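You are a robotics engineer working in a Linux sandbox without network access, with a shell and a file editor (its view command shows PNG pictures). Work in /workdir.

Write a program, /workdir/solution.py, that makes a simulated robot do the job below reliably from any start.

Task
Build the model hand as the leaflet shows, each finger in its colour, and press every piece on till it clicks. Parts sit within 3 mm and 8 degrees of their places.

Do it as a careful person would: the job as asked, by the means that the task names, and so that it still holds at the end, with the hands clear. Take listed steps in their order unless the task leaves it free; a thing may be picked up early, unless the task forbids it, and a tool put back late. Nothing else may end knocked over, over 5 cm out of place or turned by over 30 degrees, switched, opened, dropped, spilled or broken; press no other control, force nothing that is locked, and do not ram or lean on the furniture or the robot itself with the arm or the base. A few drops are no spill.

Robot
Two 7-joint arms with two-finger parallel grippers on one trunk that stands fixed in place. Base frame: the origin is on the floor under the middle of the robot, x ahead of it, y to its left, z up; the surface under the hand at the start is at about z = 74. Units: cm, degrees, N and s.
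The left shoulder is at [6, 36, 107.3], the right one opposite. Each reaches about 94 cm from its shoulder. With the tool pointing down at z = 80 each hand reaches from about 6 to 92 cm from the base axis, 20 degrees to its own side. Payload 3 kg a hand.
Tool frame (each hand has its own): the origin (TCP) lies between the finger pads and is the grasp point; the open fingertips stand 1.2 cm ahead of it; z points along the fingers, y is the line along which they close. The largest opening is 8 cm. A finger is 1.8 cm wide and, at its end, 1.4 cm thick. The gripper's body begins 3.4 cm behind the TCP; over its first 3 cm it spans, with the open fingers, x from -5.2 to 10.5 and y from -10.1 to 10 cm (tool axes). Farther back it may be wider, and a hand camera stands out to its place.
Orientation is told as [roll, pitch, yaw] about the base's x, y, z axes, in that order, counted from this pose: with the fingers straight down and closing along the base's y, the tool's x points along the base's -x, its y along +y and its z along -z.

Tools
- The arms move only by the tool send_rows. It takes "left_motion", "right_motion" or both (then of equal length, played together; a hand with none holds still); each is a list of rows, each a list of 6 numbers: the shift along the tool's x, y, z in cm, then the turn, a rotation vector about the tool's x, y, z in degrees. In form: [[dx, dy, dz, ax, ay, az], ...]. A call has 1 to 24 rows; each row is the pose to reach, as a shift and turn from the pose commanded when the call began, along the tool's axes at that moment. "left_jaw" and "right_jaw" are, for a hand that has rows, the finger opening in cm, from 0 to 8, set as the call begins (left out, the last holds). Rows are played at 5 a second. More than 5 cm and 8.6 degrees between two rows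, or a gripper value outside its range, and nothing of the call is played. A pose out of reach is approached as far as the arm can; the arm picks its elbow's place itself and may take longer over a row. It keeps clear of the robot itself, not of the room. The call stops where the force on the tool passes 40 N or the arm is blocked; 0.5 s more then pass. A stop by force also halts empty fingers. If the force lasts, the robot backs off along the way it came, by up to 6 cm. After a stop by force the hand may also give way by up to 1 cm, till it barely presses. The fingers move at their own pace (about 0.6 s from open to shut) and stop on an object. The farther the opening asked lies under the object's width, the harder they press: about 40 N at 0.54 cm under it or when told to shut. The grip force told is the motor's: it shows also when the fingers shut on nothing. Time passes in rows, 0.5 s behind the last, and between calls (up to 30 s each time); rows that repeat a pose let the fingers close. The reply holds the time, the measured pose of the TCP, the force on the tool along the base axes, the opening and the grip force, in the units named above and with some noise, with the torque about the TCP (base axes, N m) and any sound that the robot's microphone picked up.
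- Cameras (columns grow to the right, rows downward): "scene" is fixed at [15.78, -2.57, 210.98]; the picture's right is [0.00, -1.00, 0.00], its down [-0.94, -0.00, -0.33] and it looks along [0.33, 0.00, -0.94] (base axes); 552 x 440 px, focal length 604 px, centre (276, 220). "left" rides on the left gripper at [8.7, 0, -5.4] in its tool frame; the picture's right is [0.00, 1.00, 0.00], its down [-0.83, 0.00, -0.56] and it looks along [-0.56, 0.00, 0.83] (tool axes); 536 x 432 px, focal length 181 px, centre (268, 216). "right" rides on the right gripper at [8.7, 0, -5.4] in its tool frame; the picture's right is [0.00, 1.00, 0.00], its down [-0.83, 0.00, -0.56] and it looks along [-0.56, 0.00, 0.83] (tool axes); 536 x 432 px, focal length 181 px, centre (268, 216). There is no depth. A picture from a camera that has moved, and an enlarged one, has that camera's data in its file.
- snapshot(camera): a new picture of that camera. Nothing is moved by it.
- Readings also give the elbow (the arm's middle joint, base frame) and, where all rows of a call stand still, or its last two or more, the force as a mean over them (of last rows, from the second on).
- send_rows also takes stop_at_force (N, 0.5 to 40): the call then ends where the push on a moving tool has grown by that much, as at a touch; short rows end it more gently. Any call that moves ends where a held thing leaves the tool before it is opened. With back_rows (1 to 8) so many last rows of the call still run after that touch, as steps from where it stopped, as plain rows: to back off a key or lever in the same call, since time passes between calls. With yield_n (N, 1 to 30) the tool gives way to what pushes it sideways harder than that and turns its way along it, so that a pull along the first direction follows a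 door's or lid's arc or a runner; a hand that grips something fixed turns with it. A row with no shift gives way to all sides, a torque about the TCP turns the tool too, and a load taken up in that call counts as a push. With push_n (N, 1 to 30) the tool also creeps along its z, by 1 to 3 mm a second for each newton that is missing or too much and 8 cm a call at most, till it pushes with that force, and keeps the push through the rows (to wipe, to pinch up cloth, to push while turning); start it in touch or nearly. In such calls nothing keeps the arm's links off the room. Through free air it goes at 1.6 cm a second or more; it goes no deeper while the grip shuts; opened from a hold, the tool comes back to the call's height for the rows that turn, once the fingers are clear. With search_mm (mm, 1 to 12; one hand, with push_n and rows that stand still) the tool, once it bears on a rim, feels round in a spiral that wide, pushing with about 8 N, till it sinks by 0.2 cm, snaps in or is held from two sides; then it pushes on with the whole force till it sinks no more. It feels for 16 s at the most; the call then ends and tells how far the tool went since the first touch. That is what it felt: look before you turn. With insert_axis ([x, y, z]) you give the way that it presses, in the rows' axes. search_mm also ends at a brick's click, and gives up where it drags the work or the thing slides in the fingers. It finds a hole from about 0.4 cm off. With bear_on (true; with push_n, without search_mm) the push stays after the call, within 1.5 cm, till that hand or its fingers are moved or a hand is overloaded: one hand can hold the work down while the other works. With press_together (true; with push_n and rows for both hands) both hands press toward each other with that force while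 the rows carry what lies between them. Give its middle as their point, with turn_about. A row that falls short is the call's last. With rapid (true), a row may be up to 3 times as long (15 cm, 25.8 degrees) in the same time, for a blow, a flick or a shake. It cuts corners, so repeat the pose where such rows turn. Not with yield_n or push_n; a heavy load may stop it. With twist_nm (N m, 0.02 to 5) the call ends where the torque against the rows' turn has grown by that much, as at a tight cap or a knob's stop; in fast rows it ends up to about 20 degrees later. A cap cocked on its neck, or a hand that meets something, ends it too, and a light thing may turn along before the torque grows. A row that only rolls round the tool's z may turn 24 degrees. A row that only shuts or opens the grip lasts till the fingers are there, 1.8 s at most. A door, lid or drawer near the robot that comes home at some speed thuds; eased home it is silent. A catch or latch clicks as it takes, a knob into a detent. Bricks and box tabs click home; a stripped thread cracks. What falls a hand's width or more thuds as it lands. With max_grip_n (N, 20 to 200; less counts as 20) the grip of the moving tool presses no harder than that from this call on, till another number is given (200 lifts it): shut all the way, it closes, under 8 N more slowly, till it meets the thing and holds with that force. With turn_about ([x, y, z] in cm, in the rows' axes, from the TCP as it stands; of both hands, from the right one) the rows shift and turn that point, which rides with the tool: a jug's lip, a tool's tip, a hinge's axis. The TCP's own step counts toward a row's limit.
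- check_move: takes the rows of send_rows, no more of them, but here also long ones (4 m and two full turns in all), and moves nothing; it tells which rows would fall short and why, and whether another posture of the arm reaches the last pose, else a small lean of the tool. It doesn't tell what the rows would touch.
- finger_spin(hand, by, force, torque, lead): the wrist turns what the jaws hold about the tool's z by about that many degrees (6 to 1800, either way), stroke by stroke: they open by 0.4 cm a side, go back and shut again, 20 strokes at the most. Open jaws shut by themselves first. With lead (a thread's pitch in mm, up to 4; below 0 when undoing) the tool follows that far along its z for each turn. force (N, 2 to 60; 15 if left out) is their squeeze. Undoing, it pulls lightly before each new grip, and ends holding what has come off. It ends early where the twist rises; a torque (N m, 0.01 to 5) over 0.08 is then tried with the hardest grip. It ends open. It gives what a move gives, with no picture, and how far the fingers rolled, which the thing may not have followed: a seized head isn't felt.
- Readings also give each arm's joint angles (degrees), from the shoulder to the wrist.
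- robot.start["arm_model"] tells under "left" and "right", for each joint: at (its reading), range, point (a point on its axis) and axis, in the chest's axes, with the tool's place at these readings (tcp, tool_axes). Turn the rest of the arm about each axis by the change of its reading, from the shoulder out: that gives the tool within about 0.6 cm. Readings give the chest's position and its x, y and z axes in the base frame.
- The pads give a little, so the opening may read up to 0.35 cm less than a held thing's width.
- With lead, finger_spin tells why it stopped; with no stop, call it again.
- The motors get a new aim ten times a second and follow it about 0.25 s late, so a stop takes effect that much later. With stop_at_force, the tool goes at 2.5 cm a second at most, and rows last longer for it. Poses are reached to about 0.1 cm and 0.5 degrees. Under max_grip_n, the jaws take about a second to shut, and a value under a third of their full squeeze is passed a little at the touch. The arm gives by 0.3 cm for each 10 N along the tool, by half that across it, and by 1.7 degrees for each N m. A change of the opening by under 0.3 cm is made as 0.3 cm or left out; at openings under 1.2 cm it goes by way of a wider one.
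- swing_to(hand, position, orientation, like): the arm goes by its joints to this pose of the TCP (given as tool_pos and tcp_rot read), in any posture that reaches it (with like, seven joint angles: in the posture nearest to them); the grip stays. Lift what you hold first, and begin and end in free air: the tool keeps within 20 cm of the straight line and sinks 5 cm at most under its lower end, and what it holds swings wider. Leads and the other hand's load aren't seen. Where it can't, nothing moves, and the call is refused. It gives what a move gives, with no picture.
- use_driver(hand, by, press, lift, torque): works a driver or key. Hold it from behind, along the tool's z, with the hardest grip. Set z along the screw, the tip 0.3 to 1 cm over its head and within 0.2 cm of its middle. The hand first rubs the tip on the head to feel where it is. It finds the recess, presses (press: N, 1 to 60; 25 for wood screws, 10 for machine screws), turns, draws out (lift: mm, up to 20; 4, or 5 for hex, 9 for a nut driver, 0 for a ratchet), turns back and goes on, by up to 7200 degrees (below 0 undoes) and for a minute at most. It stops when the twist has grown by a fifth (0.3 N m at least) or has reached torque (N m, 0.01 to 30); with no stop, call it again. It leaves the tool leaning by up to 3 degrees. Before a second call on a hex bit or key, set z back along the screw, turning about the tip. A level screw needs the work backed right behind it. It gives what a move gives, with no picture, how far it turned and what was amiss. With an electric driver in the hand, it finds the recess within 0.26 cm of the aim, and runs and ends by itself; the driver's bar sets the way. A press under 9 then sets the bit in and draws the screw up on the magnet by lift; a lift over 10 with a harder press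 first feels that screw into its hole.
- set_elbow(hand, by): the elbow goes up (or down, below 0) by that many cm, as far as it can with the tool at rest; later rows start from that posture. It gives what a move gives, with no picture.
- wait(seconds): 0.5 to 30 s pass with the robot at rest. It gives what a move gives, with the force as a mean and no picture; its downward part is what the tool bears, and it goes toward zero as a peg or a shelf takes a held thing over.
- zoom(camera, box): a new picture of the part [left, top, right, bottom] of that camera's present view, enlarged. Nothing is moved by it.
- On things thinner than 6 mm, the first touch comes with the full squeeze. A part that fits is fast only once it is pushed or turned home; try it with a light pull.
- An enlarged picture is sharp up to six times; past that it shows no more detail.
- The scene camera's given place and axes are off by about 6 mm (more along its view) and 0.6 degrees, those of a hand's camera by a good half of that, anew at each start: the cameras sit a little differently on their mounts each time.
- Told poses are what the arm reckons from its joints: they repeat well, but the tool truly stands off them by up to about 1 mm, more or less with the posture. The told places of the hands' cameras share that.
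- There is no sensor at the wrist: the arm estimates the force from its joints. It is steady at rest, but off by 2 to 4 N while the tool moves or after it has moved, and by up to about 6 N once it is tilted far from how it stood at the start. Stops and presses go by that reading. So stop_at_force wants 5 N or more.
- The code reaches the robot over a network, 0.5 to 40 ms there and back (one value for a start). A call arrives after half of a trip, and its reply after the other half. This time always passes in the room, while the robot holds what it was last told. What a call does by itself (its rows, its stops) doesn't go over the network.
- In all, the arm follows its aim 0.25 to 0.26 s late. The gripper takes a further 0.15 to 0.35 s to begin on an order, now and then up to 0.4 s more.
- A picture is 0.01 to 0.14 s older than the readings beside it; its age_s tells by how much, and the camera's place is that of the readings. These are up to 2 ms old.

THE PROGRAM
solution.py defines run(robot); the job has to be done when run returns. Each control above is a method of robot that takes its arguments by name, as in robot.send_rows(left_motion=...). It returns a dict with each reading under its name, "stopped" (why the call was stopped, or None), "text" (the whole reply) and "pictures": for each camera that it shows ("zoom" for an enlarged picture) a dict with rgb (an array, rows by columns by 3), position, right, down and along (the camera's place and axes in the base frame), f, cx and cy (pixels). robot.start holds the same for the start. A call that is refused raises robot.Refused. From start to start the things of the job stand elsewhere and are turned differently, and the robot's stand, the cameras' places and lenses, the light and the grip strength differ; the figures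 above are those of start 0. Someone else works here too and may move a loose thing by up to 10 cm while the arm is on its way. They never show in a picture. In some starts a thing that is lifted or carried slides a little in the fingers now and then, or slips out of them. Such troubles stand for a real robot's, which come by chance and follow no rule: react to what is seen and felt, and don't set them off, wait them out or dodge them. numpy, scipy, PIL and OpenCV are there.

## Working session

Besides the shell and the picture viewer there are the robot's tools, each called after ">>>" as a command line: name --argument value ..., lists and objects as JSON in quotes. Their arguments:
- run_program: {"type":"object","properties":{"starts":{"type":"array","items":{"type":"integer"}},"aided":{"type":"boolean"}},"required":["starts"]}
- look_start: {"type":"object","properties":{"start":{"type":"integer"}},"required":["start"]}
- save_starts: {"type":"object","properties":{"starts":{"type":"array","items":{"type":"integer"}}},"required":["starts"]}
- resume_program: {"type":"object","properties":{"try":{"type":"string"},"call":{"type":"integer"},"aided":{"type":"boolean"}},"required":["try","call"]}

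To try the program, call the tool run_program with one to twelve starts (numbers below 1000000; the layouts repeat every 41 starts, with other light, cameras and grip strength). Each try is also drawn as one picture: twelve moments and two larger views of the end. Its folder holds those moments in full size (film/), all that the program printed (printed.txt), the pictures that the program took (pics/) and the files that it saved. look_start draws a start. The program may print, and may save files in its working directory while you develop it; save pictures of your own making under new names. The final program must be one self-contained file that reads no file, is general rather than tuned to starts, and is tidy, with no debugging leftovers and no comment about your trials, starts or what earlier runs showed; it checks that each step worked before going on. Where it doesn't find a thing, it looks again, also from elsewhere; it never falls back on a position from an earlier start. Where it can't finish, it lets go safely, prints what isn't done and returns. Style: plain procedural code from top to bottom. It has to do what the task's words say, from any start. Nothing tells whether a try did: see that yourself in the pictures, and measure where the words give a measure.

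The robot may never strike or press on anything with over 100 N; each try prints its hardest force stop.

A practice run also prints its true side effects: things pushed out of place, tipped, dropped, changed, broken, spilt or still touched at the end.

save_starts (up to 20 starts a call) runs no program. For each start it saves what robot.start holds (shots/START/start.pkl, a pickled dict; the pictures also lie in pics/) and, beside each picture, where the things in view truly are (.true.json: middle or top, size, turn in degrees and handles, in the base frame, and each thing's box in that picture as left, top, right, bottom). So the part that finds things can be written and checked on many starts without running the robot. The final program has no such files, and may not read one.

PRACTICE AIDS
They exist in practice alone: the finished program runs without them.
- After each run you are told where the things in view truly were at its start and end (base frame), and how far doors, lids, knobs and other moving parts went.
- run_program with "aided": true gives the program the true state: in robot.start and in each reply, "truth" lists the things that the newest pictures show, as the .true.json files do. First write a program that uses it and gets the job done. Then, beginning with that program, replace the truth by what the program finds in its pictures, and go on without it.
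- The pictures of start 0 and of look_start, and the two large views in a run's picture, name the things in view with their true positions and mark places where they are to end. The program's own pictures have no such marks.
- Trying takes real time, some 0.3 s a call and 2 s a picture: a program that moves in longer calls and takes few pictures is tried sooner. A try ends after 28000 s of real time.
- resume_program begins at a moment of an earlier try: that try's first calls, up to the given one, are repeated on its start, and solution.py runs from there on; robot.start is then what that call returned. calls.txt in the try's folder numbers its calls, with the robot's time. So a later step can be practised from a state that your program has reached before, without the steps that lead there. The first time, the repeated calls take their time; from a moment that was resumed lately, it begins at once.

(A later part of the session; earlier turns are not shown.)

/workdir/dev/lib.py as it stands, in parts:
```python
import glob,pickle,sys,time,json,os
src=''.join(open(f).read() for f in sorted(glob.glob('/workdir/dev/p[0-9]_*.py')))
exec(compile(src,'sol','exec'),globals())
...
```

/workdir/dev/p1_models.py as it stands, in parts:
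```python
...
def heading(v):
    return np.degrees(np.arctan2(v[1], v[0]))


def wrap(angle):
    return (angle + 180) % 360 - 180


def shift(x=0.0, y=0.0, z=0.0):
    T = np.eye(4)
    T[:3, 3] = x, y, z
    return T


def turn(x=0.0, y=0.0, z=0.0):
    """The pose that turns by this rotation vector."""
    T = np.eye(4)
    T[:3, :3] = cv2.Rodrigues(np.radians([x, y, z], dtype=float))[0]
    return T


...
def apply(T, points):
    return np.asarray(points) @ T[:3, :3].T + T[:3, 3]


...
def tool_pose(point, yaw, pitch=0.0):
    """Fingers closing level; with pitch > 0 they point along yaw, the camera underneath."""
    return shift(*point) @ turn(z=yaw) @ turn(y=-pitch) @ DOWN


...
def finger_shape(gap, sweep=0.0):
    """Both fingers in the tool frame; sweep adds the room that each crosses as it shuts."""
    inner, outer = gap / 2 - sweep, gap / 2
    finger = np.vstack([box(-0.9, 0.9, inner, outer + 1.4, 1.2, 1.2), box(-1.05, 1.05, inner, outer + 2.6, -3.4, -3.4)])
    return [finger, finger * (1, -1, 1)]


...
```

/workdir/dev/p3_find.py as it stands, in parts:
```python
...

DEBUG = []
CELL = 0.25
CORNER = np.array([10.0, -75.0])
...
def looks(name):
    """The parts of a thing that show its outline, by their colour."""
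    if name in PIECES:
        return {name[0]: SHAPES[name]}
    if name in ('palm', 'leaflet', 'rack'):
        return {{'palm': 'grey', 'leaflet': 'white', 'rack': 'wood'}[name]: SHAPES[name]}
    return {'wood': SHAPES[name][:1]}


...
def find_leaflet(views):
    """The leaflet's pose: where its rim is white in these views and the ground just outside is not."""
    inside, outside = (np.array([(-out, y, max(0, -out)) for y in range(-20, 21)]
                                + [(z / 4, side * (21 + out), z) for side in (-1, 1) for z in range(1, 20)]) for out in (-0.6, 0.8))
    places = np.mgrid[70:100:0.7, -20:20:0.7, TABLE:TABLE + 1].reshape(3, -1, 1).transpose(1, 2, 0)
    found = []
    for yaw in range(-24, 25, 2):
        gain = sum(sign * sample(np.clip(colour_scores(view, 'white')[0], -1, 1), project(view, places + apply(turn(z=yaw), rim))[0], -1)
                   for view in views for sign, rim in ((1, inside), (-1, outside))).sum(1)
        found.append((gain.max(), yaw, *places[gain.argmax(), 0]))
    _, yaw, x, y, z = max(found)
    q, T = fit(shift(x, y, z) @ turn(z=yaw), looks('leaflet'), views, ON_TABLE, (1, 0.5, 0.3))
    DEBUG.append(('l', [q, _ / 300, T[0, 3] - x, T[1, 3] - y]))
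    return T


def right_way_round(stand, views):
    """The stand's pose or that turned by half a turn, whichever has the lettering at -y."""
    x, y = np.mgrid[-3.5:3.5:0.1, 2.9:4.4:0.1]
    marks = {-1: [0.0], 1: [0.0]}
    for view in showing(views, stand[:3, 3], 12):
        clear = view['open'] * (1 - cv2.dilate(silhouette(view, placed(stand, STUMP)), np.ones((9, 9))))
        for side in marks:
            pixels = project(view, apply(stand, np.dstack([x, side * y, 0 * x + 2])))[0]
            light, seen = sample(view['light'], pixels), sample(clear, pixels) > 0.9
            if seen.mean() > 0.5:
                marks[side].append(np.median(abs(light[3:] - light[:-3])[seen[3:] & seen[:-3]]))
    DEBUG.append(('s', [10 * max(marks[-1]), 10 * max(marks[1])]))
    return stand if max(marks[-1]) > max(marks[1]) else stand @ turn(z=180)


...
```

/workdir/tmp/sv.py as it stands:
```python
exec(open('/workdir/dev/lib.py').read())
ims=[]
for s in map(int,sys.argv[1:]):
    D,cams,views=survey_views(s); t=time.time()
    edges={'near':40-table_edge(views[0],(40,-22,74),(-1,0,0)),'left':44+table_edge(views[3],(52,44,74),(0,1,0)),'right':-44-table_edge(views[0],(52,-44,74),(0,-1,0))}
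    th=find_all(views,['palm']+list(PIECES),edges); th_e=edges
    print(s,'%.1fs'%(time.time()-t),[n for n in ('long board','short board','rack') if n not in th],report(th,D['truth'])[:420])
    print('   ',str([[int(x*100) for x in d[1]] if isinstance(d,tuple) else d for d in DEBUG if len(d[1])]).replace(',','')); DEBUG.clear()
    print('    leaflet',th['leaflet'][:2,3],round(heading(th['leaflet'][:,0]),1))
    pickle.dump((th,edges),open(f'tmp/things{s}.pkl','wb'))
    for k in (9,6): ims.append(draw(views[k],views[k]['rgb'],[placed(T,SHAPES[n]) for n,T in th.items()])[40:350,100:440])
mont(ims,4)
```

View /workdir/tmp/a.png

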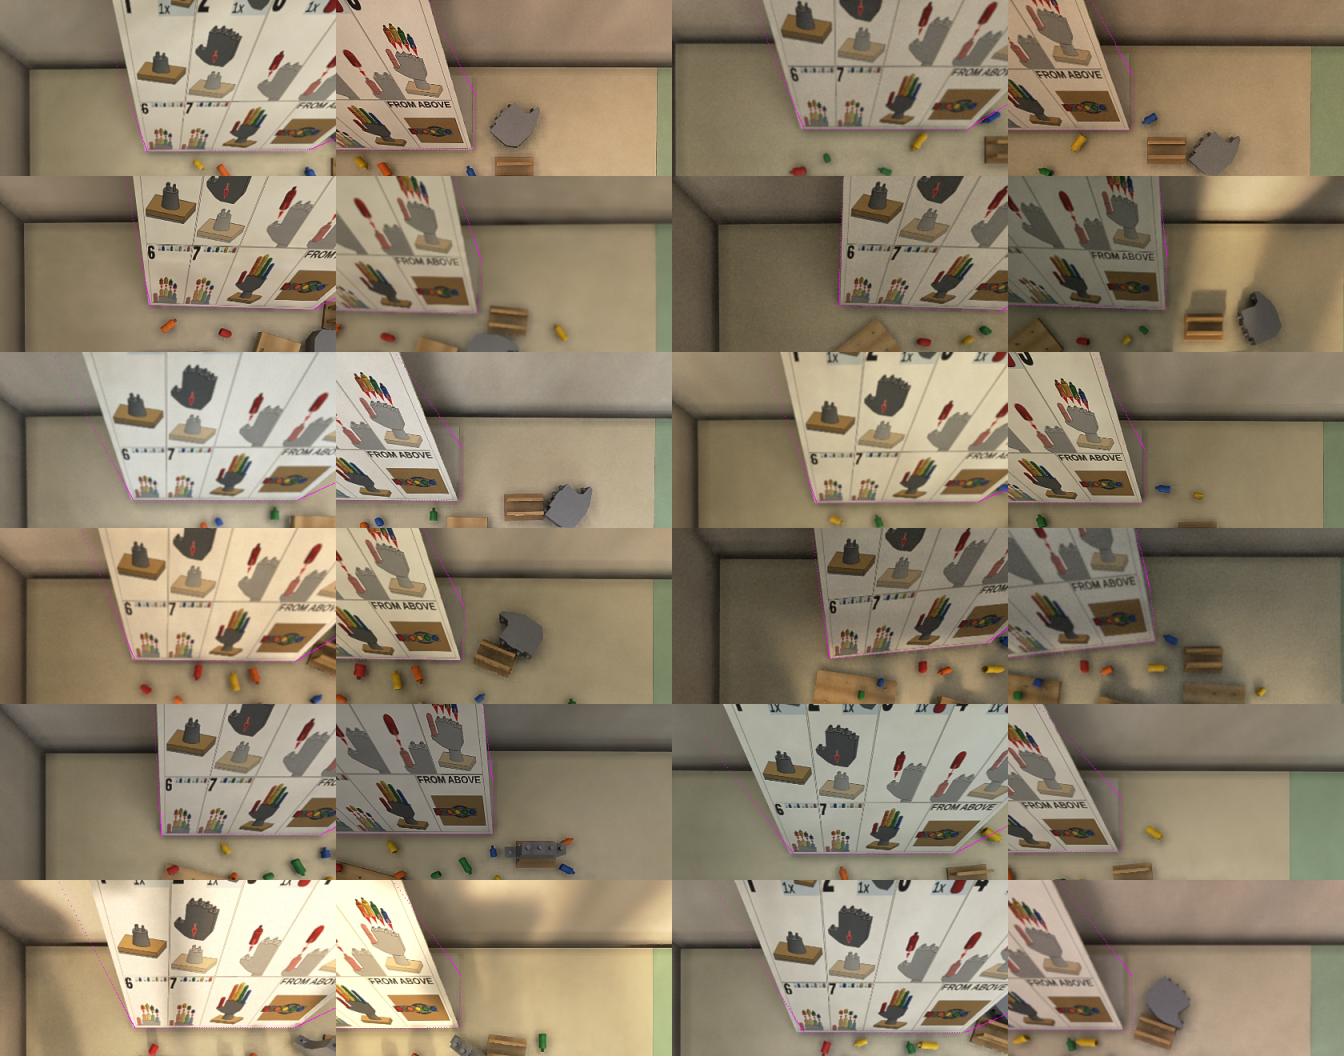

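```bash
cd /workdir; python - <<'E'
s=open('dev/p3_find.py').read()
old=s[s.index("    q, T = fit(shift(x, y, z)"):s.index("def right_way_round")]
s=s.replace(old,"    return shift(x, y, z) @ turn(z=yaw)\n\n\n")
s=s.replace("np.mgrid[70:100:0.7, -20:20:0.7,","np.mgrid[70:100:0.5, -20:20:0.5,")
s=s.replace("for out in (-0.6, 0.8))","for out in (-0.6, 0.6))")
s=s.replace("""    if name in ('palm', 'leaflet', 'rack'):
        return {{'palm': 'grey', 'leaflet': 'white', 'rack': 'wood'}[name]: SHAPES[name]}
    return {'wood': SHAPES[name][:1]}""","""    if name == 'palm':
        return {'grey': SHAPES[name]}
    return {'wood': SHAPES[name] if name == 'rack' else SHAPES[name][:1]}""")
s=s.replace("DEBUG = []\n","")
import re
s=re.sub(r"    DEBUG.append\(\('x', (.*)\)\)\n",r"    log('share', \1)  # dbg\n",s)
s=re.sub(r"    DEBUG.append\(\('(\w+)', (.*)\)\)\n",r"    log('\1', \2)  # dbg\n",s)
open('dev/p3_find.py','w').write(s)
E
cat > dev/p4_plan.py <<'E'


# ---------------------------------------------------------------- reach and room

LOWEST = np.array([-164, -99, -164, 6, -164, -33, -209.0])
HIGHEST = np.array([164, 99, 164, 174, 164, 179, 119.0])
NEVER = (np.inf, None)


def posture(arm, T):
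    """The arm's easiest posture for this tool pose: (strain, joint angles, points along forearm and wrist)."""
    mirror = -arm['side']
    q7 = mirror * np.radians(np.arange(-207, 119, 3.0))[:, None]
    z6 = T[:3, 2]
    x6 = np.cos(q7) * T[:3, 0] - np.sin(q7) * T[:3, 1]
    y6 = np.sin(q7) * T[:3, 0] + np.cos(q7) * T[:3, 1]
    flange = T[:3, 3] - 20.7 * z6
    span = flange + 8.8 * x6 - arm['shoulder']
    best = (np.inf, None, None)
    with np.errstate(invalid='ignore'):
        q4 = np.radians(26.76) + np.arccos(((span ** 2).sum(1, keepdims=True) - 32.66 ** 2 - 39.276 ** 2) / (2 * 32.66 * 39.276))
        across = 8.25 * np.cos(q4) - 31.6 * np.sin(q4) - 8.25
        along = 8.25 * np.sin(q4) + 31.6 * np.cos(q4) + 38.4
        a, b = span @ z6[:, None], -(span * x6).sum(1, keepdims=True)
        for branch in (1, -1):
            q6 = (np.arctan2(b, a) + branch * np.arccos(along / np.hypot(a, b)) + np.pi / 2) % (2 * np.pi) - np.pi / 2
            z4 = np.cos(q6) * z6 - np.sin(q6) * x6
            x4 = (span - along * z4) / across
            y4 = np.cross(z4, x4)
            q5 = np.arctan2(-(y6 * x4).sum(1), (y6 * y4).sum(1))
            z3, x3 = np.cos(q4) * z4 - np.sin(q4) * x4, np.sin(q4) * z4 + np.cos(q4) * x4
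            for lean in (1, -1):
                q1, q3 = np.arctan2(lean * z3[:, 1], lean * z3[:, 0]), np.arctan2(lean * y4[:, 2], -lean * x3[:, 2])
                Q = np.degrees(np.c_[mirror * q1, lean * np.arccos(z3[:, 2]), mirror * q3, q4, mirror * q5, q6, mirror * q7])
                spare = np.minimum(Q - LOWEST, HIGHEST - Q).min(1)
                strain = (abs(Q - (15, 0, 0, 0, 0, 0, 0)) @ (0.2, 0, 0.4, 0, 0.1, 0, 0)
                          + 4 * np.maximum(0, 25 - spare) + 4 * np.maximum(0, 55 - Q[:, 3]))
                k = np.argmin(np.where(spare > 6, strain, np.inf))
                if spare[k] > 6 and strain[k] < best[0]:
                    wrist = arm['shoulder'] + span[k]
                    best = strain[k], Q[k], np.vstack([wrist - np.outer(range(0, 40, 5), z4[k]), flange - 2 * z6])
    return best


def surface(parts, step):
    """Points spread over the faces of these convex parts."""
    points = []
    for part in parts:
        for a, b, c in part[ConvexHull(part).simplices]:
            count = int(max(map(np.linalg.norm, (b - a, c - b, a - c))) / step * 1.5) + 1
            i, j = np.tril_indices(count + 1)
            points.append(a + np.outer(i / count, b - a) + np.outer(j / count, c - b))
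    points = np.vstack(parts + points)
    return points[np.unique(np.rint(points / step), axis=0, return_index=True)[1]]


def solids(parts):
    """Each convex part as its corners and the planes of its faces."""
    return [(part, np.unique(ConvexHull(part).equations.round(4), axis=0)) for part in parts]


CLOUDS = {name: surface(parts, 0.25 if name in PIECES else 1.5 if name == 'leaflet' else 0.4) for name, parts in SHAPES.items()}
GRIPPER_CLOUD = surface(GRIPPER_BODY + finger_shape(8), 1.0)
BODY = solids(GRIPPER_BODY)


def obstacles(job, hand, without=()):
    """Points on everything that this hand must keep off."""
    cloud = np.vstack([apply(T, CLOUDS[name]) for name, T in job['things'].items() if name not in without]
                      + [apply(job[OTHER[hand]]['tool'], GRIPPER_CLOUD)])
    return cloud[cloud[:, 2] > TABLE + 0.1]


def clearance(cloud, T, bodies, enough=3.0):
    """The least distance from the points to these solids at the pose T, leaving out what lies lower than them all."""
    corners = apply(T, np.vstack([part for part, _ in bodies]))
    near = cloud[cloud[:, 2] > corners[:, 2].min() - (enough if enough > 2 else 0.08)]
    near = near[((near > corners.min(0) - enough) & (near < corners.max(0) + enough)).all(1)]
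    local = (near - T[:3, 3]) @ T[:3, :3]
    for part, faces in bodies:
        close = local[((local > part.min(0) - enough) & (local < part.max(0) + enough)).all(1)]
        enough = (close @ faces[:, :3].T + faces[:, 3]).max(1).min(initial=enough)
    return enough


def arm_room(job, T, limbs, cloud):
    """The room round the gripper's body and the arm, less what their rough shapes may be off by."""
    corners = apply(T, np.vstack(GRIPPER_BODY))
    high = cloud[cloud[:, 2] > limbs[:, 2].min() - 11][::7]
    limb_room = min(np.linalg.norm(high[:, None] - limbs, axis=2).min(initial=np.inf),
                    limbs[:, 2].min() - TABLE, job['edges']['left'] - limbs[:, 1].max()) - 7.5
    return min(limb_room, clearance(cloud, T, BODY) - 0.4, corners[:, 2].min() - TABLE - 0.4,
               job['edges']['left'] - corners[:, 1].max() - 2)


def effort(job, hand, T, cloud, fingers, beat=np.inf):
    """The arm's strain at this tool pose plus a charge for little room; inf where it can't be done or can't beat that."""
    strain, _, limbs = posture(job[hand], T)
    if strain >= beat:
        return np.inf
    room = min(clearance(cloud, T, fingers, 1.0), arm_room(job, T, limbs, cloud))
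    return strain + 150 * max(0, 1 - room / 0.8) ** 2 + 300 * (room < 0.05) if room > -0.15 else np.inf


def lowest(T, parts):
    return apply(T, np.vstack(parts))[:, 2].min()


def raised(T, by):
    return shift(z=by) @ T


# ---------------------------------------------------------------- choosing grips

def places(stand):
    """Where each part belongs with the stand at this pose."""
    found = {'stand': stand, 'palm': stand @ shift(z=STUMP_TOP)}
    tops = {colour: found['palm'] @ shift(x, 0, z) for colour, (x, z) in PALM_PEGS.items()}
    for name, (_, length, _) in PIECES.items():
        found[name] = tops[name[0]]
        tops[name[0]] = found[name] @ shift(z=length)
    return found


def seatable(name, grip):
    """Whether a part held in this pose (in the tool frame) can be pressed home."""
    tcp = np.linalg.inv(grip)[:3, 3]
    lean = np.degrees(np.arccos(-grip[2, 2]))
    if name == 'palm':
        return abs(grip[1, 1]) > 0.98 and lean < 32 and abs(tcp[0]) < 1.8 and tcp[2] > 4.5
    return abs(grip[1, 2]) < 0.1 and lean < 72 and 0.9 < tcp[2] < PIECES[name][1] + 0.3 and np.hypot(*tcp[:2]) < 1.25


def plan_seat(job, hand, name, grip):
    """The easiest tool pose that has the held part in its place: (effort, pose)."""
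    if not seatable(name, grip):
        return NEVER
    place = places(job['things']['stand'])[name]
    cloud = obstacles(job, hand, [name])
    cloud = cloud[cloud[:, 2] > TABLE + 2.5]
    width = 2.4 if name == 'palm' else 1.85 * PIECES[name][0]
    fingers = solids(finger_shape(width + 1, 0.5))
    best = NEVER
    spin = heading((np.linalg.inv(grip))[:3, 1]) - 90
    for yaw in [0] if name == 'palm' else sorted(range(-180, 180, 6), key=lambda yaw: abs(wrap(2 * yaw))):
        T = place @ turn(z=yaw - spin * (name != 'palm')) @ np.linalg.inv(grip)
        best = min(best, (effort(job, hand, T, cloud, fingers, best[0]), T), key=lambda plan: plan[0])
    return best


def from_above(point, yaw, pitch, levels=(0, 1, 2, 3)):
    """Tool poses with the pads' middle over this point and the fingertips just above a level; each with the depth of its bite."""
    T = tool_pose(point, yaw, pitch) @ shift(z=-0.3)
    T = raised(T, TABLE + 0.15 - lowest(T, finger_shape(0)))
    return [(raised(T, level), point[2] - TABLE - level) for level in levels if 0.55 < point[2] - TABLE - level < 2.1]


def piece_grips(name, pose):
    """Ways to take a piece: across it, askew or by its ends; each as (charge, tool pose)."""
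    radius, length, peg_radius = PIECES[name]
    standing = pose[2, 2] > 0.9
    for way in range(0, 360, 15):
        askew = abs(wrap(2 * way)) / 2
        if askew in (45, 60) and not standing:
            continue
        centre = np.clip(length - 1, 1.25, 2.2) if askew == 0 or standing else (length + 0.8 * bool(peg_radius) * (askew > 45)) / 2
        for pitch in (-45, -35, -24, 0, 20):
            for aside in (0, -0.5, 0.5):
                yaw = heading(pose[:3, 2]) + way
                point = apply(pose, (0, 0, centre)) + apply(turn(z=yaw), (aside, 0, 0))
                charge = 70 * abs(aside) + (0 if standing else 2.5 * askew if askew < 45 else 260 - 2 * askew)
                for T, bite in from_above(point, yaw, pitch):
                    yield charge + 80 * max(0, 0.75 - bite) + (0.8 * (pitch + 45) if way == 0 and pitch < 0 else 20), T


def palm_grips(pose):
    """Ways to take the palm: by its faces if it stands, by the thumb if it lies."""
    if pose[2, 2] > 0.7:
        for x in (0, -1.5, 1.5, -3.3, 3.3):
            for z in (6.7, 7.2):
                for yaw in (0, 180):
                    for pitch in range(-60, 61, 15):
                        yield 10 * abs(x) + abs(pitch) / 2 + 30 * (z - 6.7), pose @ tool_pose((x, 0, z), yaw, pitch)
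    else:
        along = heading(pose[:3, :3] @ (np.cos(np.radians(25)), 0, -np.sin(np.radians(25))))
        for yaw in (along, along + 180):
            for pitch in (0, 20, -20, -35, -45):
                for T, bite in from_above(apply(pose, (-7.0, 0, 3.3)), yaw, pitch):
                    yield abs(pitch) / 2 + 100 * max(0, 1.1 - bite), T


def stand_grips(pose):
    for yaw in (0, 180):
        for pitch in (0, -15, 15, -30):
            yield abs(pitch), pose @ tool_pose((0, 0, 5.2), yaw, pitch)


def plan_grip(job, name, hands, only_seatable=False):
    """The best way to take a part: (effort, {hand, tool, opening, width}). A grip from which it can be seated is worth more."""
    pose = job['things'][name]
    own = apply(pose, CLOUDS[name])
    ways = stand_grips(pose) if name == 'stand' else palm_grips(pose) if name == 'palm' else piece_grips(name, pose)
    ways = [(charge, name != 'stand' and seatable(name, np.linalg.inv(T) @ pose), T) for charge, T in ways]
    ways = sorted(((charge + 200 * (not direct), direct, T) for charge, direct, T in ways if direct or not only_seatable), key=lambda way: way[0])
    best = NEVER
    for hand in sorted((hand for hand in hands if SIDE[hand] * pose[1, 3] > -18), key=lambda hand: -SIDE[hand] * pose[1, 3]):
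        others = obstacles(job, hand, [name])
        for charge, direct, T in ways:
            if charge + 10 > best[0]:
                break
            local = apply(np.linalg.inv(T), own)
            between = (abs(local[:, 0]) < 1.2) & (abs(local[:, 1]) < 3) & (local[:, 2] < 1.3)
            width = np.ptp(local[between, 1])
            T = T @ shift(y=local[between, 1].min() + width / 2)
            outside = (abs(local[:, 1] - local[between, 1].min() - width / 2) > width / 2 + 0.8) | (local[:, 2] < -2.5)
            cloud = np.vstack([others, own[outside & (abs(local[:, 1]) < 3 if name == 'palm' else True) | (local[:, 2] < -2.5)]])
            cost, spare = min((charge + effort(job, hand, T, cloud, solids(finger_shape(width + 2 * spare, spare)), best[0] - charge)
                               + 120 * (0.7 - spare), spare) for spare in (0.7, 0.35))
            if cost < best[0] and direct:
                cost += min(200, plan_seat(job, hand, name, np.linalg.inv(T) @ pose)[0] / 4)
            if cost < best[0]:
                best = cost, {'hand': hand, 'tool': T, 'opening': width + 2 * spare, 'width': width}
    return best
E
python - <<'E'
s=open('/workdir/dev/lib.py').read()
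s=s.replace("src=''.join","def log(*a): LOG.append(a)\nLOG=[]\nsrc=''.join")
s+='''
def offline_job(s):
    th,edges=pickle.load(open(f'/workdir/tmp/things{s}.pkl','rb')); S_=pickle.load(open(f'/workdir/shots/{s}/start.pkl','rb'))
    job={'things':th,'edges':edges,'built':[]}
    for h in SIDE: job[h]={'side':SIDE[h],'shoulder':np.array(S_['chest position'])+(6,36*SIDE[h],0),'tool':tool_pose((42,34*SIDE[h],115),0),'load':None}
    return job
def short(n): return n if isinstance(n,str) else n[0][0]+n[1][0]
def describe(T):
    """yaw, pitch of a tool pose"""
    yaw=heading(T[:3,1])-90; f=apply(turn(z=yaw),(1,0,0)); return int(round(wrap(yaw))),int(round(np.degrees(np.arctan2(T[:3,2]@f,-T[2,2]))))
'''
open('/workdir/dev/lib.py','w').write(s)
s=open('/workdir/tmp/sv.py').read()
s=s.replace("""    print('   ',str([[int(x*100) for x in d[1]] if isinstance(d,tuple) else d for d in DEBUG if len(d[1])]).replace(',','')); DEBUG.clear()\n""","").replace("""    print('    leaflet',th['leaflet'][:2,3],round(heading(th['leaflet'][:,0]),1))\n""","")
open('/workdir/tmp/sv.py','w').write(s)
E
python tmp/sv.py 0 1 3 5 7 8 > tmp/o1.txt & python tmp/sv.py 12 14 18 24 30 31 > tmp/o2.txt; wait; cat tmp/o1.txt tmp/o2.txt | cut -c1-200
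cat > tmp/t.py <<'E'
exec(open('/workdir/dev/lib.py').read())
print({short(n):len(c) for n,c in CLOUDS.items()})
job=offline_job(0)
t=time.time()
for i in range(100): r=posture(job['right'],tool_pose((57.84,-23.74,99.36),0))
print((time.time()-t)*10,'ms',r[:2])
for site in ((46,0,180),(50,0,180),(54,0,180)):
  job['things']={'leaflet':job['things']['leaflet']}
  P=places(shift(site[0],site[1],74)@turn(z=site[2])); job['things']['stand']=P['stand']; job['things']['palm']=P['palm']
  print(site)
  for n in PIECES:
    out=[]
    for pitch in (-45,-35,-24):
        r,L,_=PIECES[n]; pose=shift(60,-20,74+r)@turn(y=90)
        T=from_above(apply(pose,(0,0,np.clip(L-1,1.25,2.2))),0,pitch)[0][0]
        t=time.time(); c,S_=plan_seat(job,'right',n,np.linalg.inv(T)@pose)
        out.append((round(c) if c<1e9 else None,describe(S_) if S_ is not None else None))
    print(' ',short(n),out,round(time.time()-t,2)); job['things'][n]=P[n]
E
python tmp/t.py
```

```text
0 7.5s [] stand [-0.03 -0.16] -0.1 | palm [ 0.08 -0.04 -0.16] yaw 0.0 tilt 91.1/90
1 7.5s [] stand [ 0.03 -0.01] 0.0 | palm [ 0.18 -0.09  0.06] yaw 0.3 tilt 92.5/90
3 7.7s [] stand [0.09 0.11] 0.6 | palm [-0.05  0.09  0.03] yaw 0.7 tilt 84.2/84 | MISSING ('blue', 'middle')
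5 7.4s [] stand [ 0.33 -0.16] 0.7 | palm [0.47 0.01 0.  ] yaw 0.2 tilt 87.9/90 | orange middle [0.2  0.2  0.19] a18 t106/89 | blue knuckle [0.23 0.24 0.29] a63 t26/89 | blue tip [-0.01 -0.05  0.31] a1
7 7.4s [] stand [ 0.23 -0.33] -0.1 | palm [-0.06 -0.13 -0.26] yaw 0.5 tilt 86.7/87 | green knuckle [-0.09  0.1  -0.37] a177 t87/89
8 8.7s [] stand [-0.01  0.03] -0.0 | palm [-0.15  0.12 -0.24] yaw -0.5 tilt 3.1/0
12 6.9s [] stand [-0.09  0.15] 0.1 | palm [-0.08  0.1  -0.08] yaw 0.1 tilt 82.7/86
14 9.4s [] stand [0.08 0.12] 0.1 | palm [-0.01  0.   -0.33] yaw 0.6 tilt 95.3/90 | yellow tip [ 0.01  0.26 -0.29] a13 t104/92 | MISSING ('blue', 'knuckle') | blue middle [27.86  1.24  0.48] a85 t94/89
18 7.4s [] stand [0.09 0.1 ] -0.1 | palm [ 0.07  0.02 -0.07] yaw 0.6 tilt 1.7/0 | orange tip [-0.1   0.09  0.  ] a20 t126/130
24 7.3s [] stand [-0.21  0.1 ] -0.5 | palm [-0.17 -0.   -0.3 ] yaw 0.5 tilt 89.6/90
30 8.7s [] stand [0.09 0.16] -0.2 | palm [-0.08  0.07  0.07] yaw 0.4 tilt 10.7/13
31 7.7s [] stand [-0.25  0.08] 0.1 | palm [ 0.14  0.03 -0.21] yaw 0.2 tilt 94.7/93
{'rk': 593, 'rt': 427, 'ok': 638, 'yk': 658, 'gk': 632, 'bk': 480, 'om': 381, 'ym': 426, 'gm': 377, 'bm': 319, 'ot': 262, 'yt': 282, 'gt': 262, 'bt': 238, 'palm': 1973, 'stand': 2937, 'long board': 3122, 'short board': 2428, 'rack': 1748, 'leaflet': 1757}
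0.3718447685241699 ms (np.float64(15.791369434220833), array([ 39.75,   3.04, -26.65, 127.3 ,   1.8 ,  49.96,  12.  ]))
(46, 0, 180)
  rk [(5, (-180, 45)), (6, (168, 55)), (6, (168, 66))] 0.03
  rt [(18, (-162, 45)), (20, (-174, 55)), (11, (168, 66))] 0.03
  ok [(5, (-144, 45)), (5, (-144, 55)), (7, (150, 66))] 0.03
  yk [(68, (0, 45)), (72, (0, 55)), (77, (0, 66))] 0.07
  gk [(66, (0, 45)), (71, (0, 55)), (76, (0, 66))] 0.08
  bk [(69, (0, 45)), (65, (0, 55)), (68, (0, 66))] 0.09
  om [(30, (-162, 45)), (31, (-162, 55)), (33, (168, 66))] 0.05
  ym [(80, (-12, 45)), (79, (-12, 55)), (78, (-36, 66))] 0.08
  gm [(78, (-12, 45)), (78, (-12, 55)), (78, (-12, 66))] 0.09
  bm [(151, (-18, 45)), (176, (-18, 55)), (174, (-12, 66))] 0.11
  ot [(30, (-180, 45)), (30, (144, 55)), (31, (-180, 66))] 0.05
  yt [(52, (48, 45)), (75, (-6, 55)), (76, (-6, 66))] 0.09
  gt [(73, (-6, 45)), (74, (-6, 55)), (75, (-12, 66))] 0.1
  bt [(138, (-12, 45)), (152, (-18, 55)), (173, (-18, 66))] 0.12
(50, 0, 180)
  rk [(5, (-174, 45)), (6, (168, 55)), (17, (162, 66))] 0.05
  rt [(20, (174, 45)), (20, (162, 55)), (12, (156, 66))] 0.04
  ok [(5, (-150, 45)), (5, (-180, 55)), (7, (150, 66))] 0.03
  yk [(64, (0, 45)), (71, (0, 55)), (80, (0, 66))] 0.07
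  gk [(63, (0, 45)), (71, (0, 55)), (77, (-6, 66))] 0.08
  bk [(64, (0, 45)), (65, (-6, 55)), (68, (-6, 66))] 0.1
  om [(30, (-162, 45)), (33, (162, 55)), (33, (168, 66))] 0.05
  ym [(77, (6, 45)), (79, (-30, 55)), (78, (-36, 66))] 0.07
  gm [(79, (6, 45)), (81, (-12, 55)), (81, (-12, 66))] 0.09
  bm [(152, (-36, 45)), (178, (-18, 55)), (176, (-12, 66))] 0.11
  ot [(30, (-162, 45)), (31, (-180, 55)), (30, (144, 66))] 0.05
  yt [(50, (48, 45)), (60, (54, 55)), (78, (-6, 66))] 0.07
  gt [(77, (-6, 45)), (77, (-6, 55)), (77, (-6, 66))] 0.09
  bt [(141, (-12, 45)), (155, (-18, 55)), (174, (0, 66))] 0.12
(54, 0, 180)
  rk [(7, (162, 45)), (36, (156, 55)), (121, (144, 66))] 0.06
  rt [(21, (162, 45)), (20, (156, 55)), (25, (150, 66))] 0.05
  ok [(5, (174, 45)), (5, (156, 55)), (6, (150, 66))] 0.03
  yk [(61, (0, 45)), (69, (0, 55)), (77, (0, 66))] 0.06
  gk [(59, (0, 45)), (69, (0, 55)), (76, (-6, 66))] 0.06
  bk [(61, (0, 45)), (63, (-6, 55)), (67, (-6, 66))] 0.07
  om [(33, (-180, 45)), (33, (150, 55)), (34, (150, 66))] 0.05
  ym [(72, (6, 45)), (77, (-30, 55)), (76, (-36, 66))] 0.07
  gm [(74, (6, 45)), (78, (-6, 55)), (80, (-6, 66))] 0.07
  bm [(149, (0, 45)), (176, (-36, 55)), (175, (-6, 66))] 0.1
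  ot [(30, (144, 45)), (30, (144, 55)), (30, (144, 66))] 0.05
  yt [(44, (42, 45)), (54, (48, 55)), (78, (-42, 66))] 0.07
  gt [(74, (12, 45)), (78, (0, 55)), (79, (-6, 66))] 0.08
  bt [(141, (-30, 45)), (157, (-18, 55)), (174, (0, 66))] 0.1
```

```bash
cd /workdir; cat > tmp/t.py <<'E'
exec(open('/workdir/dev/lib.py').read())
job=offline_job(0)
for pitch,z in ((45,93),(60,93),(-45,76),(0,76)):
  print('pitch',pitch,'yaw:',list(range(-180,180,30)))
  for x,y in ((40,0),(46,0),(54,0),(62,0),(45,-25),(60,-25),(75,-25)):
    print('  ',x,y,[int(min(999,posture(job['right'],tool_pose((x,y,z),yaw,pitch))[0])) for yaw in range(-180,180,30)])
print(posture(job['right'],tool_pose((46,0,93),0,45))[1],posture(job['right'],tool_pose((46,0,93),180,45))[1],posture(job['right'],tool_pose((46,0,93),90,45))[1],posture(job['right'],tool_pose((46,0,93),-90,45))[1])
E
python tmp/t.py
```

```text
pitch 45 yaw: [-180, -150, -120, -90, -60, -30, 0, 30, 60, 90, 120, 150]
   40 0 [7, 7, 12, 34, 53, 50, 57, 60, 25, 48, 10, 8]
   46 0 [6, 6, 14, 42, 55, 53, 53, 58, 19, 35, 11, 8]
   54 0 [5, 4, 21, 84, 49, 46, 45, 46, 17, 12, 9, 6]
   62 0 [999, 999, 999, 93, 43, 39, 37, 24, 24, 10, 7, 5]
   45 -25 [4, 12, 44, 55, 74, 99, 81, 45, 91, 34, 21, 6]
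   60 -25 [3, 17, 54, 48, 46, 45, 53, 13, 28, 12, 8, 6]
   75 -25 [999, 999, 999, 40, 31, 28, 20, 21, 11, 10, 7, 999]
pitch 60 yaw: [-180, -150, -120, -90, -60, -30, 0, 30, 60, 90, 120, 150]
   40 0 [8, 7, 11, 29, 69, 51, 60, 103, 95, 45, 21, 9]
   46 0 [6, 5, 15, 45, 63, 53, 57, 86, 42, 34, 16, 6]
   54 0 [5, 999, 999, 100, 58, 50, 56, 100, 17, 34, 8, 7]
   62 0 [999, 999, 999, 139, 54, 46, 51, 89, 15, 18, 8, 6]
   45 -25 [3, 7, 34, 61, 76, 82, 77, 75, 72, 53, 11, 7]
   60 -25 [2, 17, 61, 56, 47, 50, 85, 31, 12, 16, 9, 6]
   75 -25 [999, 999, 999, 59, 39, 38, 73, 14, 28, 11, 39, 999]
pitch -45 yaw: [-180, -150, -120, -90, -60, -30, 0, 30, 60, 90, 120, 150]
   40 0 [20, 70, 99, 16, 12, 9, 7, 6, 7, 10, 14, 16]
   46 0 [18, 80, 59, 15, 11, 7, 6, 6, 7, 10, 12, 18]
   54 0 [16, 75, 18, 22, 8, 6, 6, 5, 7, 10, 12, 14]
   62 0 [16, 53, 16, 11, 8, 5, 999, 999, 999, 9, 10, 14]
   45 -25 [93, 111, 15, 20, 7, 5, 2, 2, 5, 7, 19, 14]
   60 -25 [83, 45, 12, 9, 7, 4, 2, 2, 4, 7, 8, 12]
   75 -25 [22, 13, 17, 8, 7, 999, 999, 999, 999, 5, 9, 11]
pitch 0 yaw: [-180, -150, -120, -90, -60, -30, 0, 30, 60, 90, 120, 150]
   40 0 [6, 6, 9, 26, 15, 6, 6, 6, 6, 6, 6, 6]
   46 0 [5, 5, 9, 37, 12, 5, 5, 5, 5, 5, 5, 5]
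   54 0 [5, 5, 12, 36, 7, 5, 5, 5, 5, 5, 5, 5]
   62 0 [3, 3, 21, 35, 3, 3, 3, 3, 3, 3, 3, 3]
   45 -25 [13, 16, 26, 16, 13, 13, 13, 13, 13, 13, 13, 13]
   60 -25 [1, 12, 33, 5, 1, 1, 1, 1, 1, 1, 1, 1]
   75 -25 [1, 20, 55, 4, 1, 1, 1, 1, 1, 1, 1, 1]
[127.38  40.43 -76.78 147.29   0.26  -2.54  63.  ] [  29.51   30.75    4.44   97.22   21.12   91.31 -153.  ] [ -16.25   11.97   54.94  137.77   76.73   26.11 -123.  ] [  -3.15   67.83   80.36   94.57  -70.43  124.32 -183.  ]
```

```bash
cd /workdir; cat > tmp/t.py <<'E'
exec(open('/workdir/dev/lib.py').read())
job=offline_job(0)
for site in ((42,0,0),(47,0,0),(52,0,0),(47,8,0),(47,-8,0)):
  job['things']={'leaflet':job['things']['leaflet']}
  P=places(shift(site[0],site[1],74)@turn(z=site[2])); job['things']['stand']=P['stand']; job['things']['palm']=P['palm']
  print(site); line=''
  for n in PIECES:
    out=[]
    for pitch in (-45,-35):
        r,L,_=PIECES[n]; pose=shift(60,-20,74+r)@turn(y=90)
        T=from_above(apply(pose,(0,0,np.clip(L-1,1.25,2.2))),0,pitch)[0][0]
        t=time.time(); c,S_=plan_seat(job,'right',n,np.linalg.inv(T)@pose)
        out.append('%d/%d@%d'%(c,posture(job['right'],S_)[0],describe(S_)[0]) if S_ is not None else '-')
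        if n==('red','knuckle') and pitch==-45: print(posture(job['right'],S_)[1])
    line+=' '+short(n)+' '+' '.join(out); job['things'][n]=P[n]
  print(line)
E
python tmp/t.py
```

```text
(42, 0, 0)
[138.77  50.94 -56.61 145.01  92.28  -4.58  -3.  ]
 rk 56/56@6 58/57@-12 rt 65/50@-24 66/52@-30 ok 7/7@-162 10/7@-150 yk 24/7@-180 24/7@-180 gk 21/7@-180 23/7@-180 bk 21/7@-180 17/6@-180 om 56/7@-180 61/7@-180 ym 32/6@-168 32/6@-168 gm 31/7@-162 31/6@-162 bm 106/6@-162 131/6@-144 ot 70/44@-18 71/45@-18 yt 31/6@-162 30/6@-162 gt 31/6@-174 31/6@-162 bt 94/5@-156 109/6@-144
(47, 0, 0)
[130.03  48.68 -59.53 148.55  44.86  -6.16  39.  ]
 rk 51/51@0 53/52@-12 rt 67/53@-12 67/52@-18 ok 6/6@-156 8/5@-150 yk 24/7@-180 24/7@-180 gk 20/6@-180 22/6@-180 bk 20/6@-180 16/6@-180 om 55/6@-180 60/6@-180 ym 32/6@-168 32/6@-168 gm 30/5@-162 31/6@-162 bm 105/5@-162 130/5@-180 ot 72/47@-6 73/48@-12 yt 31/5@-138 30/6@-162 gt 30/5@-156 30/5@-168 bt 94/5@-156 109/6@-162
(52, 0, 0)
[121.74  48.83 -65.99 145.1    1.91  -2.8   75.  ]
 rk 47/47@-6 49/49@-6 rt 64/50@0 66/52@-30 ok 5/5@-162 8/6@-150 yk 23/6@-180 23/5@-180 gk 19/5@-180 21/5@-180 bk 19/5@-180 19/6@174 om 55/6@-180 59/5@-180 ym 31/5@-162 31/5@-168 gm 29/4@-162 32/5@162 bm 105/5@162 130/5@144 ot 65/20@48 76/52@-6 yt 30/5@-156 30/5@-162 gt 29/5@-162 30/5@174 bt 95/5@-168 109/6@162
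(47, 8, 0)
[126.69  49.05 -63.76 141.25   1.76  -3.85  72.  ]
 rk 48/48@6 50/50@6 rt 63/49@12 67/52@6 ok 7/7@-156 10/7@-150 yk 25/8@-180 25/8@-180 gk 21/8@-180 23/7@-180 bk 21/7@-180 19/9@-180 om 57/8@-180 61/8@-180 ym 34/7@-168 34/8@-168 gm 32/7@-162 34/7@168 bm 107/7@-180 132/8@162 ot 76/52@-36 76/51@-6 yt 32/7@-162 33/8@-168 gt 31/6@-156 32/7@-174 bt 96/7@-168 110/7@162
(47, -8, 0)
[127.82  48.32 -55.28 145.88 101.91  -7.29 -12.  ]
 rk 54/54@-6 57/57@-6 rt 75/58@-30 75/61@-30 ok 5/5@156 8/5@150 yk 22/5@-180 22/5@-180 gk 18/5@-180 21/4@-180 bk 18/4@-180 14/4@-180 om 53/4@-180 58/5@-180 ym 31/4@-168 30/4@-168 gm 29/5@-162 29/4@-162 bm 103/3@-162 128/4@-162 ot 64/19@48 70/47@-36 yt 29/4@-162 29/4@-162 gt 29/3@-180 29/4@174 bt 92/3@-156 107/4@-144
```

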